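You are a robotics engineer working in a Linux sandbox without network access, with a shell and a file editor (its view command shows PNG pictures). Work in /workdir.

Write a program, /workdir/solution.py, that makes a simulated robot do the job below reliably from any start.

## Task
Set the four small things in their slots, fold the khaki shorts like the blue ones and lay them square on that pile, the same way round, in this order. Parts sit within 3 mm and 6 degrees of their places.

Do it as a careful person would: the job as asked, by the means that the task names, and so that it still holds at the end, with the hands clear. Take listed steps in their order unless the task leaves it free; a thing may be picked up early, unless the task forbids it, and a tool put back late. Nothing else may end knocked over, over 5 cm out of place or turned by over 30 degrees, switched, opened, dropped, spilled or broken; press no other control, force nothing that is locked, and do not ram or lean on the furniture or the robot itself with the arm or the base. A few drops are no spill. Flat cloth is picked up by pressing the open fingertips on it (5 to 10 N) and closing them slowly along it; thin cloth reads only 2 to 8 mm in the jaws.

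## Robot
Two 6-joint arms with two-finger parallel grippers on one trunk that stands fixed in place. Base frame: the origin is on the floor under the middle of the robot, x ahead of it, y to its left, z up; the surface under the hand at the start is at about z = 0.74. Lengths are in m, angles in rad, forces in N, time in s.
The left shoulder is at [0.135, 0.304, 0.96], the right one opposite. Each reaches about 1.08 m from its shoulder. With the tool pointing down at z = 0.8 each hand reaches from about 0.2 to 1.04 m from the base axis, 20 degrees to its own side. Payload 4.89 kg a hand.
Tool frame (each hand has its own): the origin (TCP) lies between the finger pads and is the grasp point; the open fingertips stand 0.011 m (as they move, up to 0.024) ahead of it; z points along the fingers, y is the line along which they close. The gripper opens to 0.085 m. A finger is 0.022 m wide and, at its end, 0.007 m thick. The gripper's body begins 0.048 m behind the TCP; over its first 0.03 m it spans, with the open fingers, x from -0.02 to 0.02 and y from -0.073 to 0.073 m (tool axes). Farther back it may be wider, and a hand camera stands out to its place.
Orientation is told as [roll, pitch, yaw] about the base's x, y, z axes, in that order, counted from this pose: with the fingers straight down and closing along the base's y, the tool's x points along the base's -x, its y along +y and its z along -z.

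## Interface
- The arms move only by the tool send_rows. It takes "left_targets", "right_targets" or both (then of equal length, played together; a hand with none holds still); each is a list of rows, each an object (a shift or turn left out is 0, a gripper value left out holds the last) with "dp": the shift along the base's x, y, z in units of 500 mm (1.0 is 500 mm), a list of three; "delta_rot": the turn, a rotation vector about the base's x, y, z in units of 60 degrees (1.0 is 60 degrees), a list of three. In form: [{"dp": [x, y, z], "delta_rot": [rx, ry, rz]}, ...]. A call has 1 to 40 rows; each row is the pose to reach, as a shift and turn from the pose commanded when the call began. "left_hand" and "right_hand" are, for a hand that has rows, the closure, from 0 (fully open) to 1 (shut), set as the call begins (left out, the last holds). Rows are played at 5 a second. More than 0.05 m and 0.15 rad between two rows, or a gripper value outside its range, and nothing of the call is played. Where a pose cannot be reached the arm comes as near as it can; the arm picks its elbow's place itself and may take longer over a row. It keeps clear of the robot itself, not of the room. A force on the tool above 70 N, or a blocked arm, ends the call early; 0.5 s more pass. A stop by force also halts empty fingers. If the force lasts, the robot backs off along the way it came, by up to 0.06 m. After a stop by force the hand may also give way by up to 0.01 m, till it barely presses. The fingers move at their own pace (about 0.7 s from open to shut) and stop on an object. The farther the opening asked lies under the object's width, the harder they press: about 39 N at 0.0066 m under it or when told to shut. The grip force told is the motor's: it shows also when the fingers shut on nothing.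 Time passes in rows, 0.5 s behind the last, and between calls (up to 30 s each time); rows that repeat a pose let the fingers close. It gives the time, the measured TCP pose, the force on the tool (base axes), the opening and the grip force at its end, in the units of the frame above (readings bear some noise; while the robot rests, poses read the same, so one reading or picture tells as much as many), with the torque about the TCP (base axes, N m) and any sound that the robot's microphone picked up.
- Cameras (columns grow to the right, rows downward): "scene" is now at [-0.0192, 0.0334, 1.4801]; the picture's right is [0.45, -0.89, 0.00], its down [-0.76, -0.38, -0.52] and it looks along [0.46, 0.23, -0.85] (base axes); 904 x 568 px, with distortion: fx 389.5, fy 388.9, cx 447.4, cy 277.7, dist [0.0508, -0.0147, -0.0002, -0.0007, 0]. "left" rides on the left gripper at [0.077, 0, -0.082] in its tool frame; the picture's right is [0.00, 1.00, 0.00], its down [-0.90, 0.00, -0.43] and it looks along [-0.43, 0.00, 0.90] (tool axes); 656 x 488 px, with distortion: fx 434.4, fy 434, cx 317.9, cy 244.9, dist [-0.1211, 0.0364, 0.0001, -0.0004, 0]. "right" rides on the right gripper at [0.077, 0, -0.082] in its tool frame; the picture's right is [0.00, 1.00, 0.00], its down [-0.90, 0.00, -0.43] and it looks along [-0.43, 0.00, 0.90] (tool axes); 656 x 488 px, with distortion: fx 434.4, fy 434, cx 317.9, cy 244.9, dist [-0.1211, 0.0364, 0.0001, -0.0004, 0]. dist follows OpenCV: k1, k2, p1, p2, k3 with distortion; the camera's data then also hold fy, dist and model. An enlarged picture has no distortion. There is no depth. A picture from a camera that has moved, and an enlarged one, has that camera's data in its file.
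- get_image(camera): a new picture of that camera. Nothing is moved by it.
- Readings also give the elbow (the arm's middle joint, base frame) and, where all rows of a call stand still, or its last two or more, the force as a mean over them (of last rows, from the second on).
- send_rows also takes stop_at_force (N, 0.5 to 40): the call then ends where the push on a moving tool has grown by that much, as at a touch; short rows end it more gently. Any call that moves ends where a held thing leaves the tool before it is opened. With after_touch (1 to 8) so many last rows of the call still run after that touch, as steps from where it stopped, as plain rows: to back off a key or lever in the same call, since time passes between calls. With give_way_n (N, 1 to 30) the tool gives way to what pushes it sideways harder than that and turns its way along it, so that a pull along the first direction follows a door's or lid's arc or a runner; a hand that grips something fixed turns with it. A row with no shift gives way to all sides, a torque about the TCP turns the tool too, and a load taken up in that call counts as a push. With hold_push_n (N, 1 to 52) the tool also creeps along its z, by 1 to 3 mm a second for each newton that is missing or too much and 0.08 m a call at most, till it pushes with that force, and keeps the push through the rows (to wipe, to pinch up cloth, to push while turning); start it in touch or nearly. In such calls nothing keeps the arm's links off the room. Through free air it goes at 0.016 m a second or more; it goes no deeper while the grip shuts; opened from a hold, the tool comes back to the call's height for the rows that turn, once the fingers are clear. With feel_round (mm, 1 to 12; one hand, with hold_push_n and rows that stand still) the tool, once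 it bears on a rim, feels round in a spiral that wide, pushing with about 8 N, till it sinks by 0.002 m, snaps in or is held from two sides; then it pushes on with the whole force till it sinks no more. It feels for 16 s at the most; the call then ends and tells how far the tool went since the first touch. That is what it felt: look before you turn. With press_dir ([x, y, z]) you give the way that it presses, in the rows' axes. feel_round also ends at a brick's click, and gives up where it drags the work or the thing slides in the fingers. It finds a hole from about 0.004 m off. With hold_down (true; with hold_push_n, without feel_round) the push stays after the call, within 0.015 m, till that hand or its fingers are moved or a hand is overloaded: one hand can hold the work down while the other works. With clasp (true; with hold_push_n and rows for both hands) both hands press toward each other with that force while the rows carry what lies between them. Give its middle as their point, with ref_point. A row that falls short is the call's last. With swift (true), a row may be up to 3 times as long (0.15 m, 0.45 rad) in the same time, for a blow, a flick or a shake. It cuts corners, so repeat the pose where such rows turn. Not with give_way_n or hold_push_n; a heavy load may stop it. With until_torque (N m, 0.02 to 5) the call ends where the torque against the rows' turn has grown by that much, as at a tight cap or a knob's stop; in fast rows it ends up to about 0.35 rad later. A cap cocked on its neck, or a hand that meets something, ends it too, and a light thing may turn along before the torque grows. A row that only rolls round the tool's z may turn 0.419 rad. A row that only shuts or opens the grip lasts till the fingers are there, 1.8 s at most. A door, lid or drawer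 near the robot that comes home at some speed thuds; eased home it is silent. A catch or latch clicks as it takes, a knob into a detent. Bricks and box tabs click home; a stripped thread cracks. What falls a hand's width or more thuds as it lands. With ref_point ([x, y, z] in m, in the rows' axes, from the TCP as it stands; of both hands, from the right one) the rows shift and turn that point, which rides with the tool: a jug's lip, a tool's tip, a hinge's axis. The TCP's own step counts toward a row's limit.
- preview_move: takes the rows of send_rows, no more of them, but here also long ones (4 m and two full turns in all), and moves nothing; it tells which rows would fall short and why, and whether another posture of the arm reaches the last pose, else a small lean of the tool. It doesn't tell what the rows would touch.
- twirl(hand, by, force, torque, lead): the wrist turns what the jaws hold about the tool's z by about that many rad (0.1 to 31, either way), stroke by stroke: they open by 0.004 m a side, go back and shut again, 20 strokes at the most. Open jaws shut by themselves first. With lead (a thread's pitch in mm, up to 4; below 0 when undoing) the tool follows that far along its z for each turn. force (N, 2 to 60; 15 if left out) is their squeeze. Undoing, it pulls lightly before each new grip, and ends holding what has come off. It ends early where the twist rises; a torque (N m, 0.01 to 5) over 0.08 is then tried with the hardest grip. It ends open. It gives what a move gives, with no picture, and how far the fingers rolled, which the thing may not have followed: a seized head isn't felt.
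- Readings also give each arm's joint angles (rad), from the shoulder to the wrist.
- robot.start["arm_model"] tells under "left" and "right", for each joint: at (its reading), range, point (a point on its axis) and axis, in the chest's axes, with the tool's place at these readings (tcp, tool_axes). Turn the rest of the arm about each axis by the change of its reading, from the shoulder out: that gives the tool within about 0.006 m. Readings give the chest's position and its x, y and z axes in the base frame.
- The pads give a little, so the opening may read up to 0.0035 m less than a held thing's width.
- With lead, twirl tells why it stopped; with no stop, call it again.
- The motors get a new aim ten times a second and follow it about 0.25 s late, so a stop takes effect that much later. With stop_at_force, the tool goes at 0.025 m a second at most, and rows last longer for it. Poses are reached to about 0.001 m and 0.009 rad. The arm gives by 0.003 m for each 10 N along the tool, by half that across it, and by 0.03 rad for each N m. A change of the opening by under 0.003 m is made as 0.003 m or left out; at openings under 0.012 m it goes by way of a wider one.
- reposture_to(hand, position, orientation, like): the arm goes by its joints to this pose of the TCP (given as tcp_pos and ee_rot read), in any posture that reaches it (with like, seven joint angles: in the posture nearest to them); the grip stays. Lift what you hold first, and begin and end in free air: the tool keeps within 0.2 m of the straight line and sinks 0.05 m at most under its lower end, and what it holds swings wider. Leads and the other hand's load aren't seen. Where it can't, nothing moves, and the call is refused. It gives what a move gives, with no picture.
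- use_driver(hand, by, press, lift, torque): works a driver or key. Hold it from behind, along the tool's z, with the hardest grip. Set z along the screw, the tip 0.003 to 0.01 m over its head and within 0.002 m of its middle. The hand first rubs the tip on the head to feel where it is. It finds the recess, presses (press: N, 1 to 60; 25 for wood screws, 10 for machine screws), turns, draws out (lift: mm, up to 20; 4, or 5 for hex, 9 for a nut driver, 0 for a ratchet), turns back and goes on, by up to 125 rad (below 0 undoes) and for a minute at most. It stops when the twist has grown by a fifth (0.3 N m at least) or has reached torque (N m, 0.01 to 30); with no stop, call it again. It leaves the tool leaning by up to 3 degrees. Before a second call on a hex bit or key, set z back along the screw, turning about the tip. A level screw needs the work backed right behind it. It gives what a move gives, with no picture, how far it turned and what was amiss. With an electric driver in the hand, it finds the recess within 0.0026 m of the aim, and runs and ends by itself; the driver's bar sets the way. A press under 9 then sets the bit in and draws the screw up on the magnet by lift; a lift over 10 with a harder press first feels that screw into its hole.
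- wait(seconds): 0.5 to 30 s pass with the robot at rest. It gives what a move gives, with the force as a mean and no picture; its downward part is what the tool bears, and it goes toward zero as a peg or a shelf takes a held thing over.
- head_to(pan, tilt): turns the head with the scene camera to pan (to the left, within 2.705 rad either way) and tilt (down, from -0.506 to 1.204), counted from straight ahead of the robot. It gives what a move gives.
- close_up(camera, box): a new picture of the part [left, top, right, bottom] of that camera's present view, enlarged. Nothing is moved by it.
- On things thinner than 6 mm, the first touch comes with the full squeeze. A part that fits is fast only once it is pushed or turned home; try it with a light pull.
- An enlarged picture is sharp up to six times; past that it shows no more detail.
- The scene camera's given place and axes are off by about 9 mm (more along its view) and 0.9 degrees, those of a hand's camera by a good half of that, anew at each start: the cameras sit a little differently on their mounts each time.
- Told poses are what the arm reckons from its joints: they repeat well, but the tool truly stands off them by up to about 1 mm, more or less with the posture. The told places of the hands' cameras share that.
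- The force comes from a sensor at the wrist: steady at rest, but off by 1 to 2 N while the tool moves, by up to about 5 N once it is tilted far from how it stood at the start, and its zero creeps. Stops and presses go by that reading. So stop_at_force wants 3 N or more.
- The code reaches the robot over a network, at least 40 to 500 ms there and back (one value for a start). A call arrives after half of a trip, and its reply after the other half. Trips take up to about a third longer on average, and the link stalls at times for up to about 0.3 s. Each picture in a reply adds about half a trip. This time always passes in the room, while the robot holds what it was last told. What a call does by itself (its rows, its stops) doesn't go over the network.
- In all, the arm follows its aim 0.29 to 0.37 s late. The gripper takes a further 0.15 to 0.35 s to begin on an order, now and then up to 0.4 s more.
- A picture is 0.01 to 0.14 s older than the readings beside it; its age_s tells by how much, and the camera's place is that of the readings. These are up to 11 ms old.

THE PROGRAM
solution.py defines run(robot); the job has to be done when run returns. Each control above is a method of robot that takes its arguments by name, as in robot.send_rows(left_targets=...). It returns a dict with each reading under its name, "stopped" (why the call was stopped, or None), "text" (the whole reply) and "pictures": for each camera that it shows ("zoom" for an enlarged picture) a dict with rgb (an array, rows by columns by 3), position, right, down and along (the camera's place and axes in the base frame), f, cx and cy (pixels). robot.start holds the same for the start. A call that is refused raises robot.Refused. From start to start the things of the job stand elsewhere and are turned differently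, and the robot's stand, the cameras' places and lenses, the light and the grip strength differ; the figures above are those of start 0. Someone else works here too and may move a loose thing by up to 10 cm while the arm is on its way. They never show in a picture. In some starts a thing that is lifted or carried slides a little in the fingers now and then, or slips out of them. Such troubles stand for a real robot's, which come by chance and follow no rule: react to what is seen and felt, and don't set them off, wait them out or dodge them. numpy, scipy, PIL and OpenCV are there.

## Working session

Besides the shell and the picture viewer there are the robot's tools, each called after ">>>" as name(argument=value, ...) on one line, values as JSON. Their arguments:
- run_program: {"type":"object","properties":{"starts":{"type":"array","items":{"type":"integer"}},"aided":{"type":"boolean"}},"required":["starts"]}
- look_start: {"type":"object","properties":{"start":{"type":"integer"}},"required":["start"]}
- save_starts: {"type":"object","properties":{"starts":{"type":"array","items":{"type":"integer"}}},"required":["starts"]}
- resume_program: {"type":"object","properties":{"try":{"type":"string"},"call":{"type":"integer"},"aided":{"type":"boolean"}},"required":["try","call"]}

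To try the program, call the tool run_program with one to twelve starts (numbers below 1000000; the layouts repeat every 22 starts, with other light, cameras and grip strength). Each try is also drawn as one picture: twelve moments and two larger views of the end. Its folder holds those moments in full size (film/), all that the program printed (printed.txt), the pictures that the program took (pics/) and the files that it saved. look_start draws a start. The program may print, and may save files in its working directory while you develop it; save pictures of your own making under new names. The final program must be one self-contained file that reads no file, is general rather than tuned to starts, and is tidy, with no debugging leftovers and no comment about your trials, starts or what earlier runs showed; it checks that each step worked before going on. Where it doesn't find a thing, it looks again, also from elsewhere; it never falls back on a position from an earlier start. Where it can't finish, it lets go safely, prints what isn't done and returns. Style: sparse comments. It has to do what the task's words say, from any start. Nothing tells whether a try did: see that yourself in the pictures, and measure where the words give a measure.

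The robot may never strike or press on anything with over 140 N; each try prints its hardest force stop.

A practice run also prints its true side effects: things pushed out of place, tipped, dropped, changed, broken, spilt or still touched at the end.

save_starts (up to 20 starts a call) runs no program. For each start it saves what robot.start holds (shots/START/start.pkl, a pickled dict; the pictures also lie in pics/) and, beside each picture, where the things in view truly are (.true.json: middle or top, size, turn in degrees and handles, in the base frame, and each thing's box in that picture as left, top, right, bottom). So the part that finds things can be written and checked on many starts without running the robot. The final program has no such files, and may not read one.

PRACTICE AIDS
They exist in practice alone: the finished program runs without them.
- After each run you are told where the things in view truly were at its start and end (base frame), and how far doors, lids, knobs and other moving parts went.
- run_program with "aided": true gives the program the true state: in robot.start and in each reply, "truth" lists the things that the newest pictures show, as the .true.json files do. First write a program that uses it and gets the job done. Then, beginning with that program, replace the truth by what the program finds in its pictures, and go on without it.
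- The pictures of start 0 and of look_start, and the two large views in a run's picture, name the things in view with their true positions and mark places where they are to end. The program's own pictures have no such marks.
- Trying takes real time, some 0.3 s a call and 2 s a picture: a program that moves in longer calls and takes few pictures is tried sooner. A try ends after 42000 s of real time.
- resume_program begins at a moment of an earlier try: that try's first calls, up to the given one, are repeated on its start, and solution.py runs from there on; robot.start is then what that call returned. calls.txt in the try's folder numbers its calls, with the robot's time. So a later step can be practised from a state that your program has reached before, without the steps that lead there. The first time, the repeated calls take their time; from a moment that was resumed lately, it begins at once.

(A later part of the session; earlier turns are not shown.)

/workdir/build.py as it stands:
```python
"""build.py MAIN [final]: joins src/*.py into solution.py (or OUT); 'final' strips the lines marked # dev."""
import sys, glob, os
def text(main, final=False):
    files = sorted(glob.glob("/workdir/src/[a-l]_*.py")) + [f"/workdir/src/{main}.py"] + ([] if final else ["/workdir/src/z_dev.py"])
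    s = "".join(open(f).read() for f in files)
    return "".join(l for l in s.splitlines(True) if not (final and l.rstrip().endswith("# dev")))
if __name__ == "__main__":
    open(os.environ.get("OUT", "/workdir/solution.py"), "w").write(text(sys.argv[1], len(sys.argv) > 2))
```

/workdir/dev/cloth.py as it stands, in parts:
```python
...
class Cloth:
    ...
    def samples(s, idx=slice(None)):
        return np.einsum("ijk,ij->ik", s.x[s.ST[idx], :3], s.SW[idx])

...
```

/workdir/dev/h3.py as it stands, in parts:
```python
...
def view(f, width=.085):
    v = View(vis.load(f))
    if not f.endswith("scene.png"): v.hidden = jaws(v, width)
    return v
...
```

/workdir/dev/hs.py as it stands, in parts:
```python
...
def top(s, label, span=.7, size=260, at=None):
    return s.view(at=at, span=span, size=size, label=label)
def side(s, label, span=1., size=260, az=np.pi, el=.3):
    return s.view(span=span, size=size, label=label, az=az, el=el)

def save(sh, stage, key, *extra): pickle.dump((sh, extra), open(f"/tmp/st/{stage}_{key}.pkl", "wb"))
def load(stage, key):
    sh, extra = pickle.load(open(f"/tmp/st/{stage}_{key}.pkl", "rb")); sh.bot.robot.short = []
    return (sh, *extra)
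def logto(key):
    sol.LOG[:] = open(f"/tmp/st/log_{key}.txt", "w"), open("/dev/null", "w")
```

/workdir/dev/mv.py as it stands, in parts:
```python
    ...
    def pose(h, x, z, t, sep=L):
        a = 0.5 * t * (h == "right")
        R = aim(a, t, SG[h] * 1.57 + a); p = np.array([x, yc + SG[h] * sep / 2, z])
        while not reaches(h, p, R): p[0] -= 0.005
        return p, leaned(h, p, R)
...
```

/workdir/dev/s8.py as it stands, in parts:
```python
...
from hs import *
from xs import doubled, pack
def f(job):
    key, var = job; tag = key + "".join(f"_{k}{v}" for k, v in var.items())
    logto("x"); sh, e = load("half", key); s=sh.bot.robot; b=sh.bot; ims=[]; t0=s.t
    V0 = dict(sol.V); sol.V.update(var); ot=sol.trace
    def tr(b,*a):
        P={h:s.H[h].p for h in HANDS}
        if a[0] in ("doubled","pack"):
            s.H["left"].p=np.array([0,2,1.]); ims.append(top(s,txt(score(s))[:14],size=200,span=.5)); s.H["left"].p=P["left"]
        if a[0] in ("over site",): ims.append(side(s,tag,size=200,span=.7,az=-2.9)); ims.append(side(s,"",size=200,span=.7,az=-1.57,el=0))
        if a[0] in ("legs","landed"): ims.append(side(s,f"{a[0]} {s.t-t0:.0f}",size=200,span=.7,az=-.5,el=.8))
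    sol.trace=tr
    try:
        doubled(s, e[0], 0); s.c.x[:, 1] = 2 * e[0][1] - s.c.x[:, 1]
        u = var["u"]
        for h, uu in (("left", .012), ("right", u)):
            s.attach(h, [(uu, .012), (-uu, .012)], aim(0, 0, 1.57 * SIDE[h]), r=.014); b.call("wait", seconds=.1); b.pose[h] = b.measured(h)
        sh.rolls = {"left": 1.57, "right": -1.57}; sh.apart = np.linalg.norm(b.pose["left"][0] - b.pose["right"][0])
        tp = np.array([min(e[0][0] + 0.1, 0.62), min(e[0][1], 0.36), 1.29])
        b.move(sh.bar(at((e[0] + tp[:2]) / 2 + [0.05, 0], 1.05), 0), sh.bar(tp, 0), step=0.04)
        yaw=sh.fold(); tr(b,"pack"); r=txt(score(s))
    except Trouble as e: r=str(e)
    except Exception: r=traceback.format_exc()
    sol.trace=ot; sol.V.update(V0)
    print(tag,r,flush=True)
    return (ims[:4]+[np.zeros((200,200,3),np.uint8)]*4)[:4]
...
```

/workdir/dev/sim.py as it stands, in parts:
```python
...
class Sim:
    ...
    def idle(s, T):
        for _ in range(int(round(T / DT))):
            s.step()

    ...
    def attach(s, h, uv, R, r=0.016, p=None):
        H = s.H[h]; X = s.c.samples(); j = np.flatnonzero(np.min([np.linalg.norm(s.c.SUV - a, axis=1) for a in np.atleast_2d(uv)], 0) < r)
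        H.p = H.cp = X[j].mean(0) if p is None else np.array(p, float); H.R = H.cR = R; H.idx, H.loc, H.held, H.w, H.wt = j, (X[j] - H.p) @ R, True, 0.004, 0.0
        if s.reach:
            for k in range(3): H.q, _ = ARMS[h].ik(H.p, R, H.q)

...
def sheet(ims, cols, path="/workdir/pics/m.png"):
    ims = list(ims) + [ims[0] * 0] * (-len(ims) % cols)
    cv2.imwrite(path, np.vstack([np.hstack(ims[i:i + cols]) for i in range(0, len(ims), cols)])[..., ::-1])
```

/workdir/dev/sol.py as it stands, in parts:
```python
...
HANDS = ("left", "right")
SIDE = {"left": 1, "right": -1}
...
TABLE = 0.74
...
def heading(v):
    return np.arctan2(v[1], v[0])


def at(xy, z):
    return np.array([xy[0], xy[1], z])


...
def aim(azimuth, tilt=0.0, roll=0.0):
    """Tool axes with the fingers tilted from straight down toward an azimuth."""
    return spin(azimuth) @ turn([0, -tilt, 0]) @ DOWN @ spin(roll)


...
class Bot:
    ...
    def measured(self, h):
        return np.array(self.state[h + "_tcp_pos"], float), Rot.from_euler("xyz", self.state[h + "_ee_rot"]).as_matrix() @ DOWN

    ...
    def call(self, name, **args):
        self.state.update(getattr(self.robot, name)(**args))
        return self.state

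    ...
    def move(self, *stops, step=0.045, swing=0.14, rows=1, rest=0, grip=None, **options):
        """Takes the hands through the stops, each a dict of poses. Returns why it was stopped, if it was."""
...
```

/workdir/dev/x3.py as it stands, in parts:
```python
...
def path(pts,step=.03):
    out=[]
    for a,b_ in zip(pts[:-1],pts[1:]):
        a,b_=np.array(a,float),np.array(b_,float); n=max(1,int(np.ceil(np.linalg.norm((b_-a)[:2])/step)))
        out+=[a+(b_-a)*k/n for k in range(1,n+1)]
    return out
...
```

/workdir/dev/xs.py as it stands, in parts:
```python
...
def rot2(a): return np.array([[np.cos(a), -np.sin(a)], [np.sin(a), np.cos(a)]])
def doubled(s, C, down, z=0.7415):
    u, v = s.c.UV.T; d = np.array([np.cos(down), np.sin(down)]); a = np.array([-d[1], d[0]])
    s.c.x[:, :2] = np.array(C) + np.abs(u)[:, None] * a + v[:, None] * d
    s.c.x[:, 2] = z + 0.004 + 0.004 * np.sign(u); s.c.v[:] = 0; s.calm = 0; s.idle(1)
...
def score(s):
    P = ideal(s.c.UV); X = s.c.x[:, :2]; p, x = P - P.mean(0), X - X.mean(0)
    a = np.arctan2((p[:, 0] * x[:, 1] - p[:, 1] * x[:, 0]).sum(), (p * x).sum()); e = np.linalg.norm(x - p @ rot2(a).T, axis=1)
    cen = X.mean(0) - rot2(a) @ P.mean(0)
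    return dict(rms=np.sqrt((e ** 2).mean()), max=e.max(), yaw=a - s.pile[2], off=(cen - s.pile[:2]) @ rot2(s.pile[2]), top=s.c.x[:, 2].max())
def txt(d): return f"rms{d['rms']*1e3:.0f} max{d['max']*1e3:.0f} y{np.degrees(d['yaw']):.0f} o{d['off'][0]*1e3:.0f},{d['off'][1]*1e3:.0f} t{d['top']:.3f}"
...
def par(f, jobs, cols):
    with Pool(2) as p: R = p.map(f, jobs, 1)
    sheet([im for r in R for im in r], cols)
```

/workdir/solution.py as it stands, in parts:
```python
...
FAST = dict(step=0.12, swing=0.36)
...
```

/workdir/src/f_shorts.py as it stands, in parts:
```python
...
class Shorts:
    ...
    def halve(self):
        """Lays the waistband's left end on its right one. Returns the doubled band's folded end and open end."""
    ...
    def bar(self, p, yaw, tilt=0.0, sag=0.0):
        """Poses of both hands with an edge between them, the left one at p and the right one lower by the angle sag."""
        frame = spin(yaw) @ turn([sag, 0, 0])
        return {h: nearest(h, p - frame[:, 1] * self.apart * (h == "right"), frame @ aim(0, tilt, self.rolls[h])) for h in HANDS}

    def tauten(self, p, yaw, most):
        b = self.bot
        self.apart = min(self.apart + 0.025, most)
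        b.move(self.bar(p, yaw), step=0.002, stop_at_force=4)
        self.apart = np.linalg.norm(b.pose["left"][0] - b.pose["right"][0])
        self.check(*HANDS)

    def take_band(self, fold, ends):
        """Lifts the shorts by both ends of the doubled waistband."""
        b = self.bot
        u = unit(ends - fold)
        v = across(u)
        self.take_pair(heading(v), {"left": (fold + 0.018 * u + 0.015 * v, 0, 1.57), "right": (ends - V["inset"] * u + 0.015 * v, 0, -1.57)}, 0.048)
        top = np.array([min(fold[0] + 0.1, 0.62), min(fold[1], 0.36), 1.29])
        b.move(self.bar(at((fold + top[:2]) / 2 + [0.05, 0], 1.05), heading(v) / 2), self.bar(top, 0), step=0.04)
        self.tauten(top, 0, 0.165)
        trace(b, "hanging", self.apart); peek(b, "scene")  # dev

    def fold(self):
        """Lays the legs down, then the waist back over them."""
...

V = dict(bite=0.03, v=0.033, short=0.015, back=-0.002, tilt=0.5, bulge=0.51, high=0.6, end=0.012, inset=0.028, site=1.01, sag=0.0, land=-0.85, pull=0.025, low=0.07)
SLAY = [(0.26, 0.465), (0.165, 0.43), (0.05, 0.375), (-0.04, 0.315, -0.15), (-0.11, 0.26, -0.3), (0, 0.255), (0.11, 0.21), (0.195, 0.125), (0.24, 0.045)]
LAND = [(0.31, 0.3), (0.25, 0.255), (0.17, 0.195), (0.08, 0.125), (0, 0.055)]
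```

View /workdir/pics/m.png

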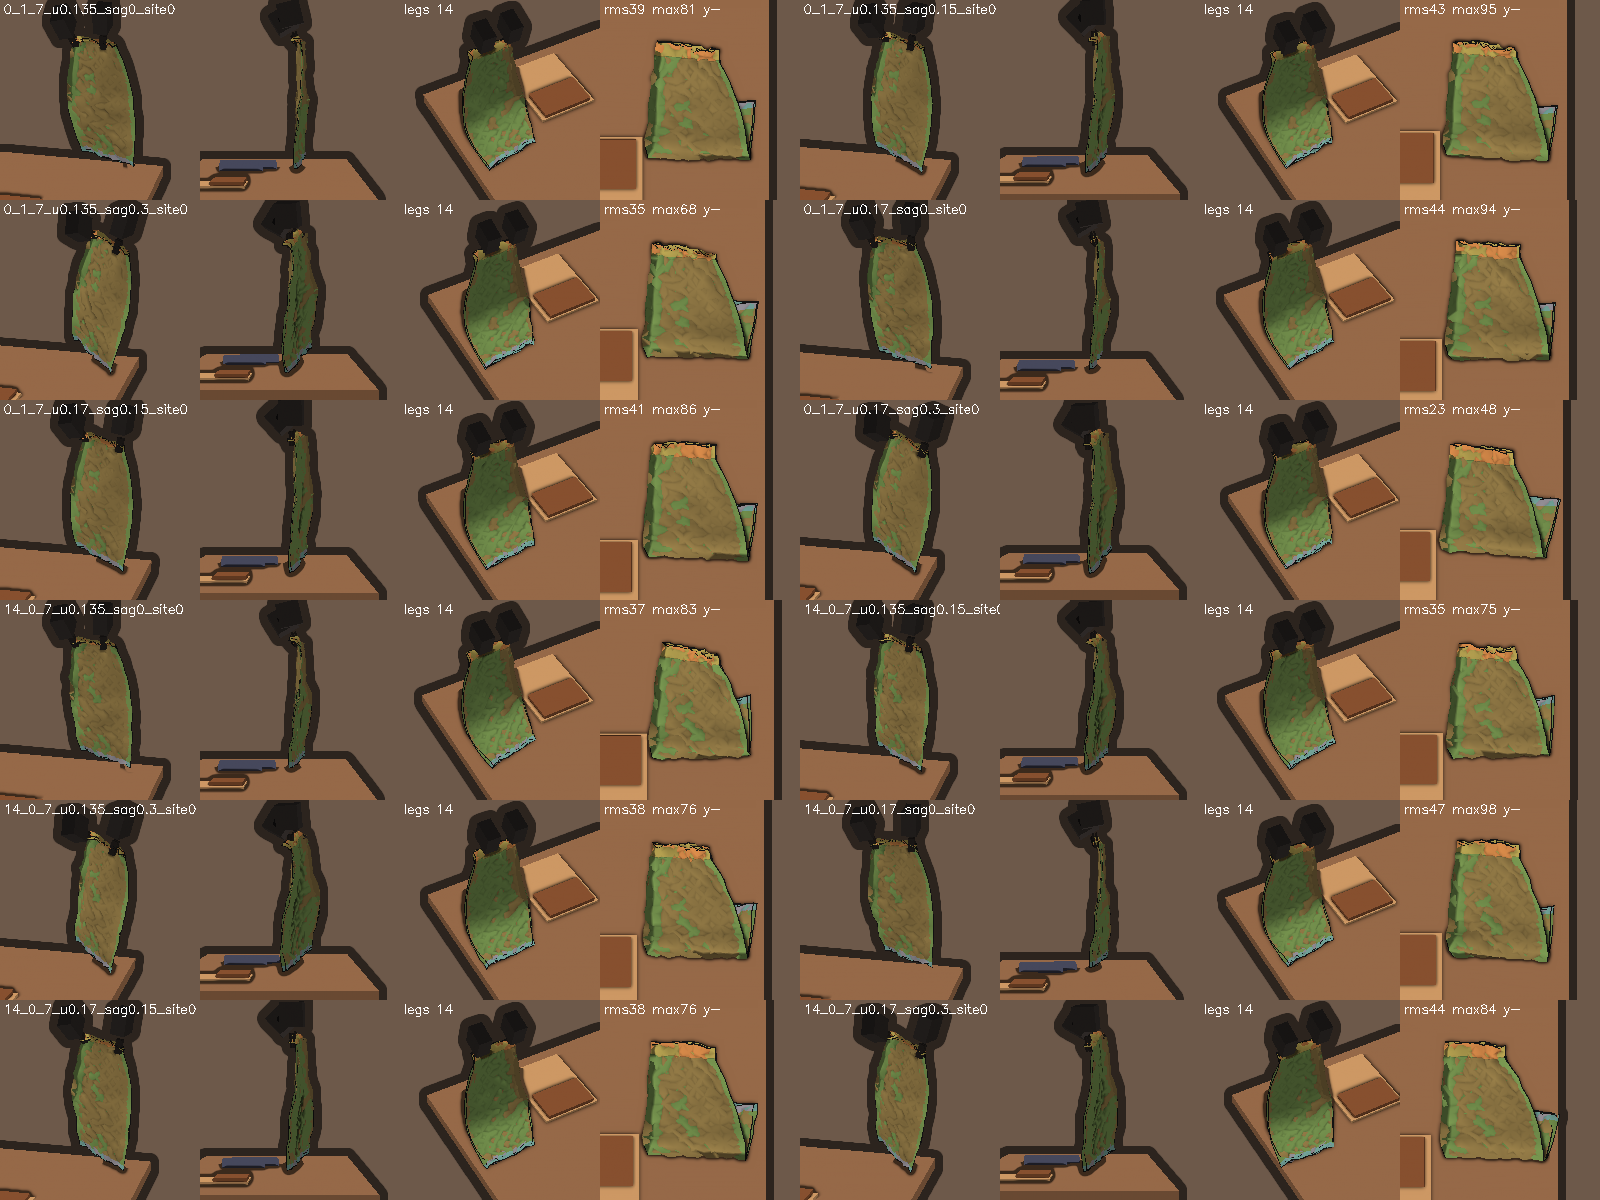

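```bash
cd /workdir/dev; grep -n "def flat" -A8 cloth.py; grep -n "def __init__" -A22 cloth.py | cut -c1-210
```

```text
195:    def flat(s, C, down, z=0.7415):
196-        d = np.array([np.cos(down), np.sin(down), 0]); a = np.array([-d[1], d[0], 0])
197-        s.x[:, :3] = np.array([C[0], C[1], z]) + s.UV[:, :1] * a + s.UV[:, 1:] * d
198-        s.x[:, 2] += 0.0012 * (s.PN + s.PN.any()); s.v[:] = 0
199-
200-    def advance(s, T, idx=(), mode=(), A=None, Bt=None, N=None):
201-        p = s.par; ng = len(idx)
202-        G = np.zeros((ng, 4), np.int64); GW, GA, GB, GN = (np.zeros((ng, 4)) for _ in range(4))
203-        if ng:
149:    def __init__(s, c=0.02, mu=0.6, mus=0.4, damp=0.6, air=0.5, alpha=0.25, th=0.003, dt=0.0005, res=(9, 11, 7), comp=1.0):
150-        s.UV, s.T, s.marks, s.PN = mesh(*res); th = th if not s.PN.any() else 0.0018
151-        s.par = dict(mu=mu, mus=mus, damp=damp, air=air, alpha=alpha, th=th, dt=dt, comp=comp)
152-        n = s.n = len(s.UV)
153-        ed = {}
154-        for t in s.T:
155-            for k in range(3):
156-                ed.setdefault(tuple(sorted((t[k], t[(k + 1) % 3]))), []).append(t[(k + 2) % 3])
157-        E = np.array(list(ed), np.int64)
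158-        s.E = np.ascontiguousarray(E[np.random.default_rng(0).permutation(len(E))])
159-        s.L = np.linalg.norm(s.UV[s.E[:, 0]] - s.UV[s.E[:, 1]], axis=1)
160-        cr = lambda a, b: abs(a[0] * b[1] - a[1] * b[0])
161-        cot = lambda a, b: a @ b / cr(a, b)
162-        area = sum(cr(s.UV[t[1]] - s.UV[t[0]], s.UV[t[2]] - s.UV[t[0]]) for t in s.T) / 2
163-        B, K = [], []
164-        for (a, b), op in ed.items():
165-            if len(op) == 2 and np.abs(s.UV[op[0]] - s.UV[op[1]]).sum() > 1e-6:
166-                x0, x1, x2, x3 = s.UV[[a, b, *op]]
167-                e0, e1, e2, e3, e4 = x1 - x0, x2 - x0, x3 - x0, x2 - x1, x3 - x1
168-                c1, c2, c3, c4 = cot(e0, e1), cot(e0, e2), cot(-e0, e3), cot(-e0, e4)
169-                A = (cr(e0, e1) + cr(e0, e2)) / 2
170-                B.append((a, b, *op)); K.append(np.array([c3 + c4, c1 + c2, -c1 - c3, -c2 - c4]) * np.sqrt(9.81 * c ** 3 / A / (area / n)))
171-        s.B, s.K = np.array(B, np.int64), np.array(K)
```

```bash
cd /workdir/dev; python3 - <<'E'
s = open("xs.py").read()
s += '''
def doubled2(s, C):
    """two-panel shorts, halved, waistband at C running to -y, legs to +x"""
    u, v = s.c.UV.T; k = np.sign(np.round(u, 4)); P = s.c.PN
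    s.c.x[:, 0] = C[0] + v; s.c.x[:, 1] = C[1] - np.abs(u) - (k == 0) * 0.0015 * P
    s.c.x[:, 2] = 0.7415 + 0.004 + k * (0.0028 - 0.0012 * P); s.c.v[:] = 0; s.calm = 0; s.idle(1)
def pack2(s, K, yaw):
    u, v = s.c.UV.T; k = np.sign(np.round(u, 4)); P = s.c.PN
    vs = np.unique(v.round(4)); vc = v[np.abs(v - 0.272) < 0.012].mean(); j = np.where(np.abs(v - vc) < 0.012, 0, np.sign(vc - v))
    t = k * (0.0028 - 0.0012 * P)
    xy = np.c_[np.abs(v - vc) * (j != 0) - (j == 0) * t, -np.abs(u) - (k == 0) * 0.0015 * P]
    s.c.x[:, :2] = K + xy @ rot2(yaw).T; s.c.x[:, 2] = 0.7415 + 0.0095 + j * (0.0055 + t); s.c.v[:] = 0; s.calm = 0; s.idle(1)
'''
open("xs.py", "w").write(s)
s = open("s8.py").read()
s = s.replace("import doubled, pack", "import doubled2").replace("doubled(s, e[0], 0); s.c.x[:, 1] = 2 * e[0][1] - s.c.x[:, 1]", "doubled2(s, e[0])")
open("s8.py", "w").write(s)
E
time python3 s8.py 0_1_7,14_0_7 "[dict(u=u,sag=a,site=0) for u in (.135,.17) for a in (0,.15,.3)]"
```

```text
0_1_7_u0.135_sag0.15_site0 rms33 max105 y-7 o42,-1141 t0.797
0_1_7_u0.135_sag0_site0 rms26 max69 y-9 o54,-1139 t0.774
0_1_7_u0.135_sag0.3_site0 rms24 max63 y-9 o47,-1146 t0.773
0_1_7_u0.17_sag0_site0 rms24 max61 y-8 o51,-1144 t0.774
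0_1_7_u0.17_sag0.15_site0 rms24 max61 y-8 o47,-1145 t0.777
0_1_7_u0.17_sag0.3_site0 rms25 max66 y-9 o42,-1146 t0.773
14_0_7_u0.135_sag0_site0 rms25 max61 y-7 o54,-1137 t0.783
14_0_7_u0.135_sag0.15_site0 rms32 max103 y-7 o47,-1139 t0.791
14_0_7_u0.135_sag0.3_site0 rms19 max50 y-8 o51,-1147 t0.772
14_0_7_u0.17_sag0_site0 rms23 max57 y-7 o55,-1142 t0.768
14_0_7_u0.17_sag0.15_site0 rms22 max54 y-7 o54,-1144 t0.767
14_0_7_u0.17_sag0.3_site0 rms33 max109 y-6 o42,-1148 t0.797
real	3m11.764s
user	6m13.302s
sys	0m0.242s
```

View /workdir/pics/m.png

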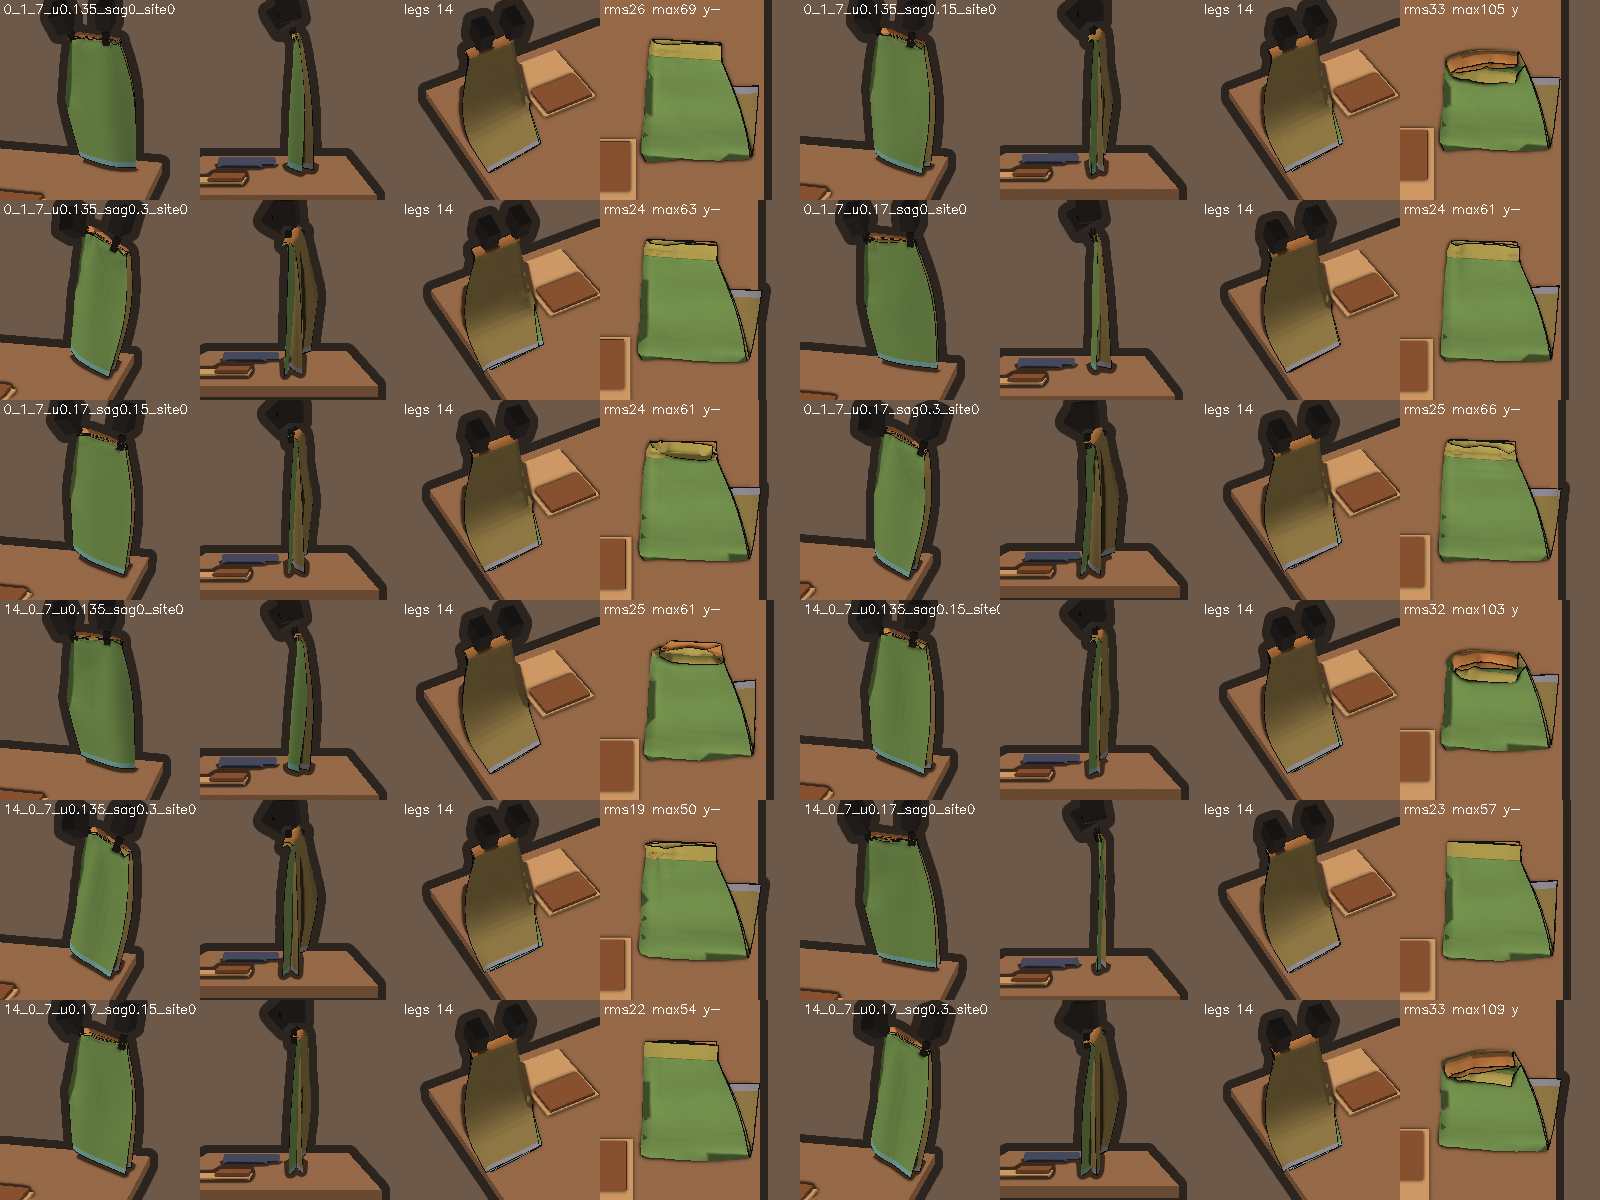

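```bash
cd /workdir/dev; cat > w2.py <<'E'
from hs import *
ims=[]
for k in ("0_1_7","17_3_12","14_0_5"):
    sh,=load("band",k+"_sag0_site0"); s=sh.bot.robot
    for h in HANDS:
        U=s.c.SUV[s.H[h].idx]
        print(k,h,[(sg,int((np.sign(U[:,0])==sg).sum()),U[np.sign(U[:,0])==sg].min(0).round(3).tolist(),U[np.sign(U[:,0])==sg].max(0).round(3).tolist()) for sg in (-1,1) if (np.sign(U[:,0])==sg).any()], round(sh.apart,3))
    p=(s.H["left"].p+s.H["right"].p)/2
    ims+=[s.view(at=p-[0,0,.2],az=a,el=0,span=.6,size=260) for a in (np.pi,0,-1.57)]+[s.view(at=p-[0,0,.04],az=a,el=0.2,span=.28,size=260) for a in (np.pi,0)]
sheet(ims,5)
E
python3 w2.py
```

```text
0_1_7 left [(-1, 32, [-0.045, 0.0], [-0.002, 0.051]), (1, 7, [0.002, 0.008], [0.008, 0.051])] 0.147
0_1_7 right [(-1, 4, [-0.15, 0.0], [-0.123, 0.002]), (1, 36, [0.111, 0.002], [0.176, 0.023])] 0.147
17_3_12 left [(-1, 26, [-0.048, 0.002], [-0.002, 0.057]), (1, 14, [0.002, 0.002], [0.025, 0.047])] 0.152
17_3_12 right [(1, 18, [0.123, 0.0], [0.162, 0.01])] 0.152
14_0_5 left [(-1, 24, [-0.036, 0.002], [-0.002, 0.057]), (1, 15, [0.002, 0.002], [0.03, 0.033])] 0.147
14_0_5 right [(-1, 7, [-0.171, 0.0], [-0.156, 0.01]), (1, 33, [0.09, 0.002], [0.181, 0.029])] 0.147
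```

View /workdir/pics/m.png

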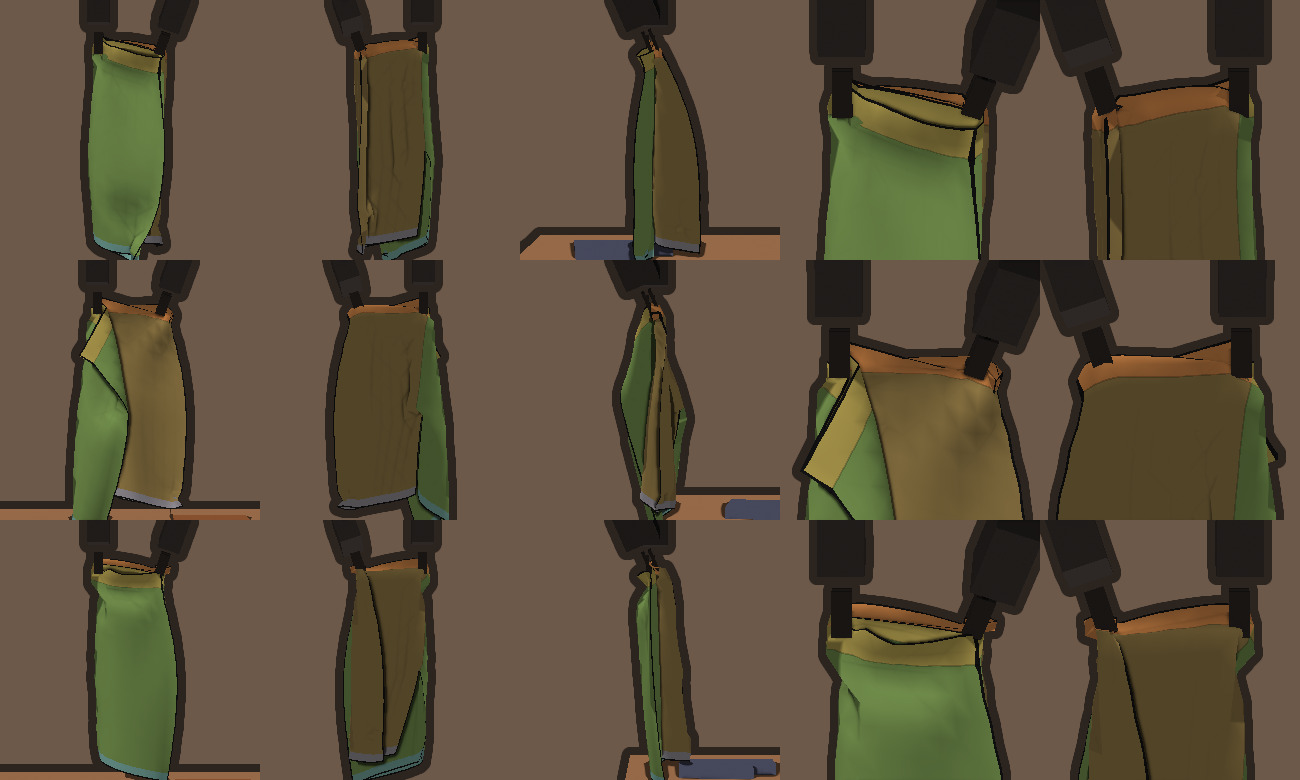

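```bash
cd /workdir/dev; python3 - <<'E'
s = open("s8.py").read()
s = s.replace("doubled2(s, e[0])\n", "pass\n")
s = s.replace("        yaw=sh.fold();", """        if var.get("hs"): b.move(sh.bar(tp, 0, 0, var["hs"]), rows=5, rest=6)
        for k in range(var.get("shake", 0)):
            b.move(sh.bar(tp + [-.06, 0, 0], 0, 0, var["hs"]), sh.bar(tp + [.06, 0, 0], 0, 0, var["hs"]), sh.bar(tp, 0, 0, var["hs"]), rest=2, **FAST)
        yaw=sh.fold();""")
s = s.replace('''ims.append(side(s,tag,size=200,span=.7,az=-2.9))''', '''ims.append(side(s,tag[4:],size=200,span=.7,az=0.2))''')
open("s9.py", "w").write(s)
s = open("../src/f_shorts.py").read()
s = s.replace("(0.11, 0.21), (0.195, 0.125), (0.24, 0.045)]", "(0.11, 0.21), (0.195, 0.125, -0.3), (0.245, 0.045, -0.6)]")
open("../src/f_shorts.py", "w").write(s)
E
time python3 s9.py 0_1_7,14_0_7,17_3_12 "[dict(u=u,sag=a,hs=hs,site=0) for u,a,hs in ((.13,0,0),(.13,.25,.5),(.165,0,0),(.165,.25,.5))]"
```

```text
0_1_7_u0.13_sag0_hs0_site0 rms40 max148 y-10 o31,-1121 t0.800
0_1_7_u0.13_sag0.25_hs0.5_site0 rms39 max126 y-7 o26,-1140 t0.796
0_1_7_u0.165_sag0_hs0_site0 rms34 max98 y-8 o34,-1117 t0.805
0_1_7_u0.165_sag0.25_hs0.5_site0 rms36 max120 y-4 o25,-1142 t0.805
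14_0_7_u0.13_sag0_hs0_site0 rms44 max170 y-6 o36,-1113 t0.801
14_0_7_u0.13_sag0.25_hs0.5_site0 rms28 max57 y-7 o29,-1134 t0.780
14_0_7_u0.165_sag0_hs0_site0 rms39 max163 y-6 o40,-1122 t0.792
14_0_7_u0.165_sag0.25_hs0.5_site0 rms36 max77 y-6 o39,-1140 t0.778
17_3_12_u0.13_sag0_hs0_site0 rms34 max82 y-0 o19,-1108 t0.774
17_3_12_u0.13_sag0.25_hs0.5_site0 rms28 max66 y2 o21,-1124 t0.771
17_3_12_u0.165_sag0_hs0_site0 rms32 max77 y3 o18,-1113 t0.780
17_3_12_u0.165_sag0.25_hs0.5_site0 rms31 max72 y2 o22,-1126 t0.773
real	2m52.973s
user	5m11.557s
sys	0m0.244s
```

View /workdir/pics/m.png

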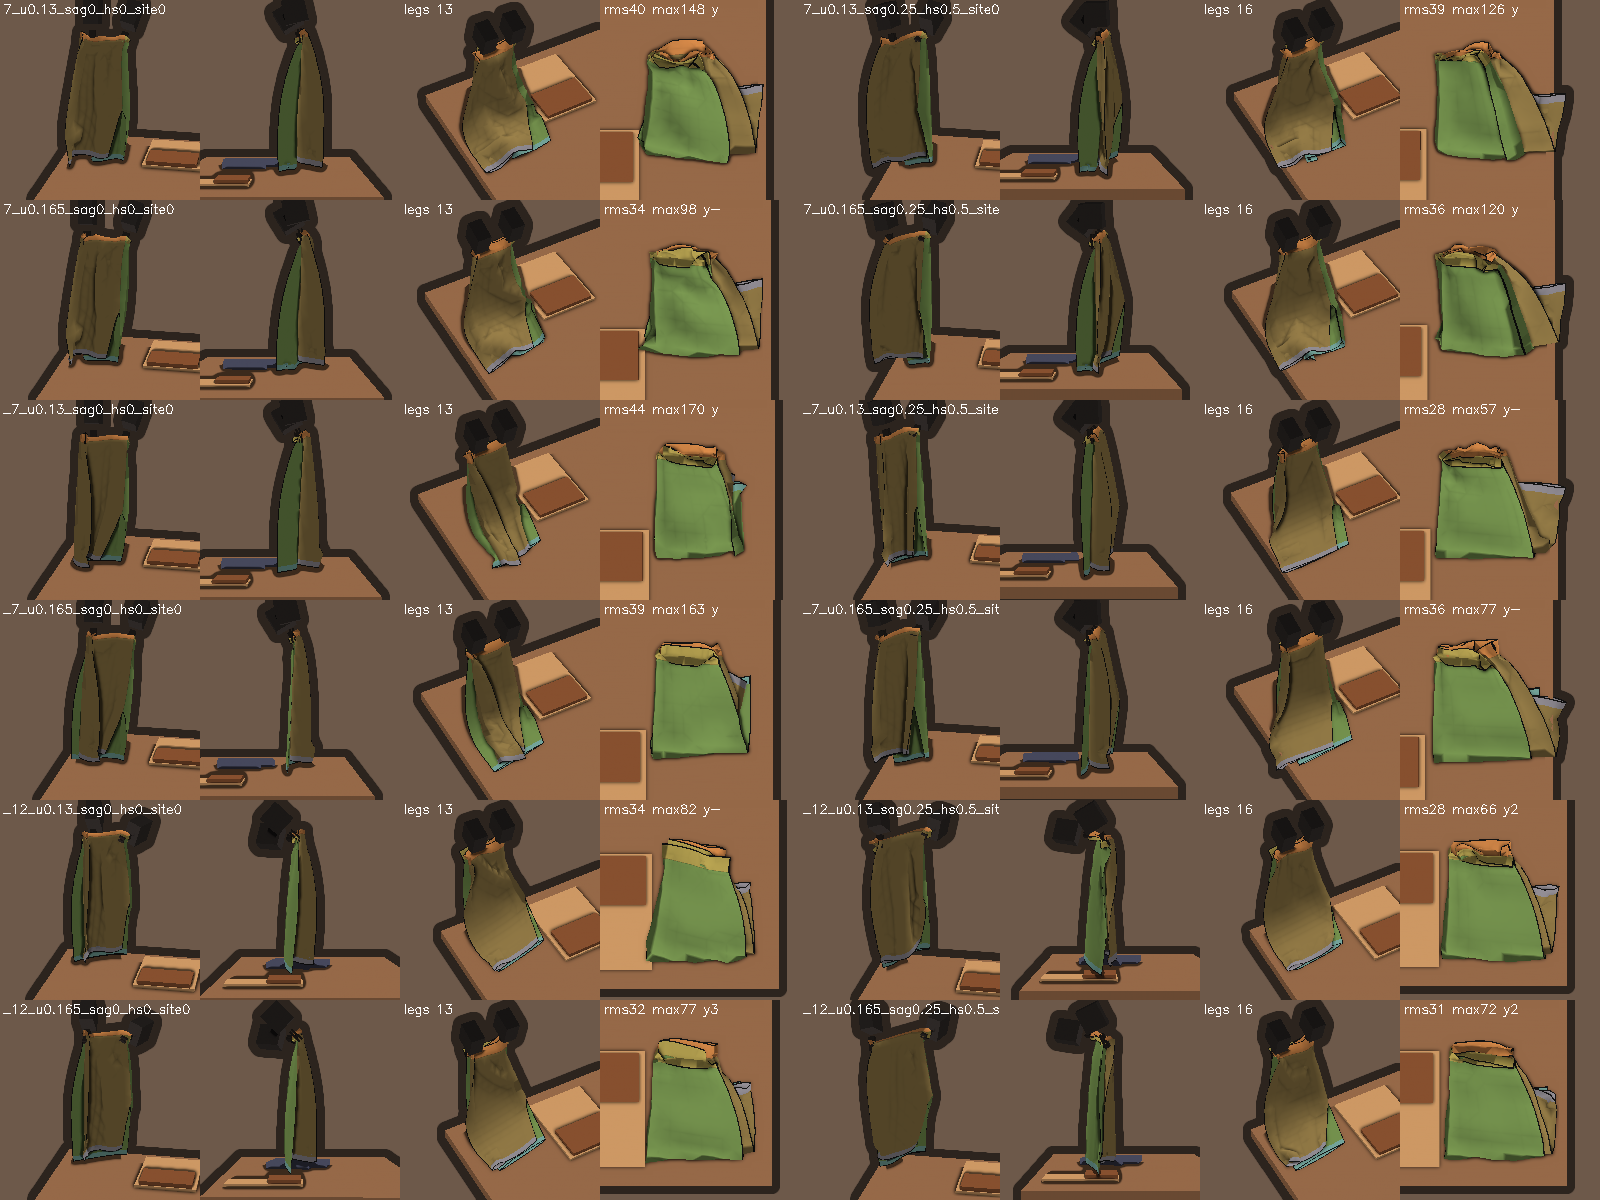

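```bash
cd /workdir/dev; python3 - <<'E'
s = open("../src/f_shorts.py").read()
s = s.replace('''        b.move(self.bar(at((fold + top[:2]) / 2 + [0.05, 0], 1.05), heading(v) / 2), self.bar(top, 0), step=0.04)
        self.tauten(top, 0, 0.165)
''', '''        low = at(b.pose["left"][0], TABLE + 0.12) + at(0.02 * v, 0)
        b.move(self.bar(low, heading(v) - V["lift"], 0, V["lift"]), self.bar(at((fold + top[:2]) / 2 + [0.05, -0.1 * V["lift"]], 1.05), heading(v) / 2 - V["lift"], 0, V["lift"]), self.bar(top, 0, 0, V["hs"]), step=0.04)
        self.tauten(top, 0, 0.165, V["hs"])
        for _ in range(V["shake"]):
            b.move(*(self.bar(top + [x, 0, 0], 0, 0, V["hs"]) for x in (-0.06, 0.06, 0)), rest=2, **FAST)
''')
s = s.replace('''    def tauten(self, p, yaw, most):''', '''    def tauten(self, p, yaw, most, sag=0.0):''').replace("b.move(self.bar(p, yaw), step=0.002", "b.move(self.bar(p, yaw, 0, sag), step=0.002")
s = s.replace("sag=0.0, land", "sag=0.0, lift=0.0, hs=0.0, shake=0, land")
open("../src/f_shorts.py", "w").write(s)
E
cat > s10.py <<'E'
"""laid -> point-grip half fold (no flap) -> ideal band grips -> hang variants -> fold. s10.py keys variants"""
from hs import *
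def half(key):
    if os.path.exists(f"/tmp/st/ph_{key}.pkl"): return
    logto("x"); sh, = load("laid", key); s = sh.bot.robot; b = sh.bot
    def pinch(h, xy, R, width, z=TABLE):
        X = s.c.samples(); W = [np.array([sg * .184, .02]) for sg in (1, -1)]
        uv = min(W, key=lambda w: np.linalg.norm(X[np.linalg.norm(s.c.SUV - w, axis=1).argmin(), :2] - xy))
        s.attach(h, uv, R, r=.006); b.call("wait", seconds=.1); b.pose[h] = b.measured(h)
    sh.pinch = pinch; V0 = dict(sol.V); sol.V.update(bite=.025, short=0, v=.02, end=-.005)
    e = sh.halve(); sol.V.update(V0); del sh.pinch; save(sh, "ph", key, e)
def f(job):
    key, var = job; tag = key + " " + ",".join(f"{v}" for k, v in var.items())
    logto("x"); sh, e = load("ph", key); s=sh.bot.robot; b=sh.bot; ims=[]; t0=s.t
    V0 = dict(sol.V); sol.V.update(var); ot=sol.trace; out = []
    def tr(b,*a):
        P={h:s.H[h].p for h in HANDS}
        if a[0] in ("doubled","pack"):
            s.H["left"].p=np.array([0,2,1.]); ims.append(top(s,txt(score(s))[:14] if a[0] == "pack" else tag,size=200,span=.5 + .1 * (a[0] != "pack"))); s.H["left"].p=P["left"]
        if a[0] in ("over site",): ims.append(side(s,"",size=200,span=.7,az=-1.57,el=0))
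        if a[0] in ("legs","landed"): ims.append(side(s,f"{a[0]} {s.t-t0:.0f}",size=200,span=.7,az=-.5,el=.8))
    sol.trace=tr
    def pair(yaw, grips, width):
        for h, uu in (("left", .012), ("right", var.get("u", .16))):
            s.attach(h, [(uu, .012), (-uu, .012)], aim(yaw, 0, 1.57 * SIDE[h]), r=.014); b.call("wait", seconds=.1); b.pose[h] = b.measured(h)
        sh.rolls = {"left": 1.57, "right": -1.57}; sh.apart = np.linalg.norm(b.pose["left"][0] - b.pose["right"][0])
    try:
        tr(b, "doubled"); sh.take_pair = pair; sh.tauten = lambda *a: None
        sh.take_band(*e)
        yaw=sh.fold(); tr(b,"pack"); r=txt(score(s))[:14]
        X = s.c.samples(); r += " " + str([round(float(np.ptp(X[(np.abs(s.c.SUV[:, 1] - v) < .02) & (sg * s.c.SUV[:, 0] > 0), 1])), 3) for sg in (-1, 1) for v in (.27, .46)])
    except Trouble as e: r=str(e)
    except Exception: r=traceback.format_exc()
    sol.trace=ot; sol.V.update(V0)
    print(tag,r,flush=True)
    return (ims[:4]+[np.zeros((200,200,3),np.uint8)]*4)[:4]
if __name__=="__main__":
    from multiprocessing import Pool
    keys = sys.argv[1].split(",")
    with Pool(2) as p: p.map(half, keys, 1)
    par(f,[(k,v) for k in keys for v in eval(sys.argv[2])],8)
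E
time python3 s10.py 0_1_7,14_0_7,17_3_12,12_2_5 "[dict(lift=l,hs=hs,shake=k,sag=a,site=0) for l,hs,k,a in ((0,0,0,0),(.3,.3,0,.3),(.3,.7,0,.3),(.3,.45,2,.3))]"
```

```text
0_1_7 0.3,0.3,0,0.3,0 rms30 max121 y [0.246, 0.163, 0.273, 0.226]
0_1_7 0,0,0,0,0 rms29 max85 y- [0.246, 0.196, 0.274, 0.222]
0_1_7 0.3,0.7,0,0.3,0 rms30 max89 y- [0.246, 0.204, 0.275, 0.222]
0_1_7 0.3,0.45,2,0.3,0 rms32 max122 y [0.247, 0.168, 0.261, 0.209]
14_0_7 0,0,0,0,0 rms28 max91 y- [0.251, 0.229, 0.272, 0.232]
14_0_7 0.3,0.3,0,0.3,0 rms30 max93 y- [0.247, 0.234, 0.271, 0.231]
14_0_7 0.3,0.7,0,0.3,0 rms26 max52 y- [0.247, 0.235, 0.272, 0.233]
14_0_7 0.3,0.45,2,0.3,0 rms29 max51 y- [0.247, 0.234, 0.274, 0.225]
17_3_12 0,0,0,0,0 rms32 max77 y1 [0.255, 0.221, 0.268, 0.214]
17_3_12 0.3,0.3,0,0.3,0 rms33 max68 y2 [0.238, 0.229, 0.237, 0.182]
17_3_12 0.3,0.7,0,0.3,0 rms50 max100 y [0.235, 0.23, 0.219, 0.172]
17_3_12 0.3,0.45,2,0.3,0 rms31 max59 y3 [0.235, 0.228, 0.238, 0.198]
12_2_5 0,0,0,0,0 rms36 max77 y- [0.247, 0.225, 0.274, 0.233]
12_2_5 0.3,0.3,0,0.3,0 rms32 max55 y- [0.248, 0.227, 0.275, 0.227]
12_2_5 0.3,0.7,0,0.3,0 rms32 max53 y0 [0.248, 0.228, 0.275, 0.226]
12_2_5 0.3,0.45,2,0.3,0 rms32 max54 y0 [0.248, 0.228, 0.275, 0.226]
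real	3m41.952s
user	7m1.901s
sys	0m0.364s
```

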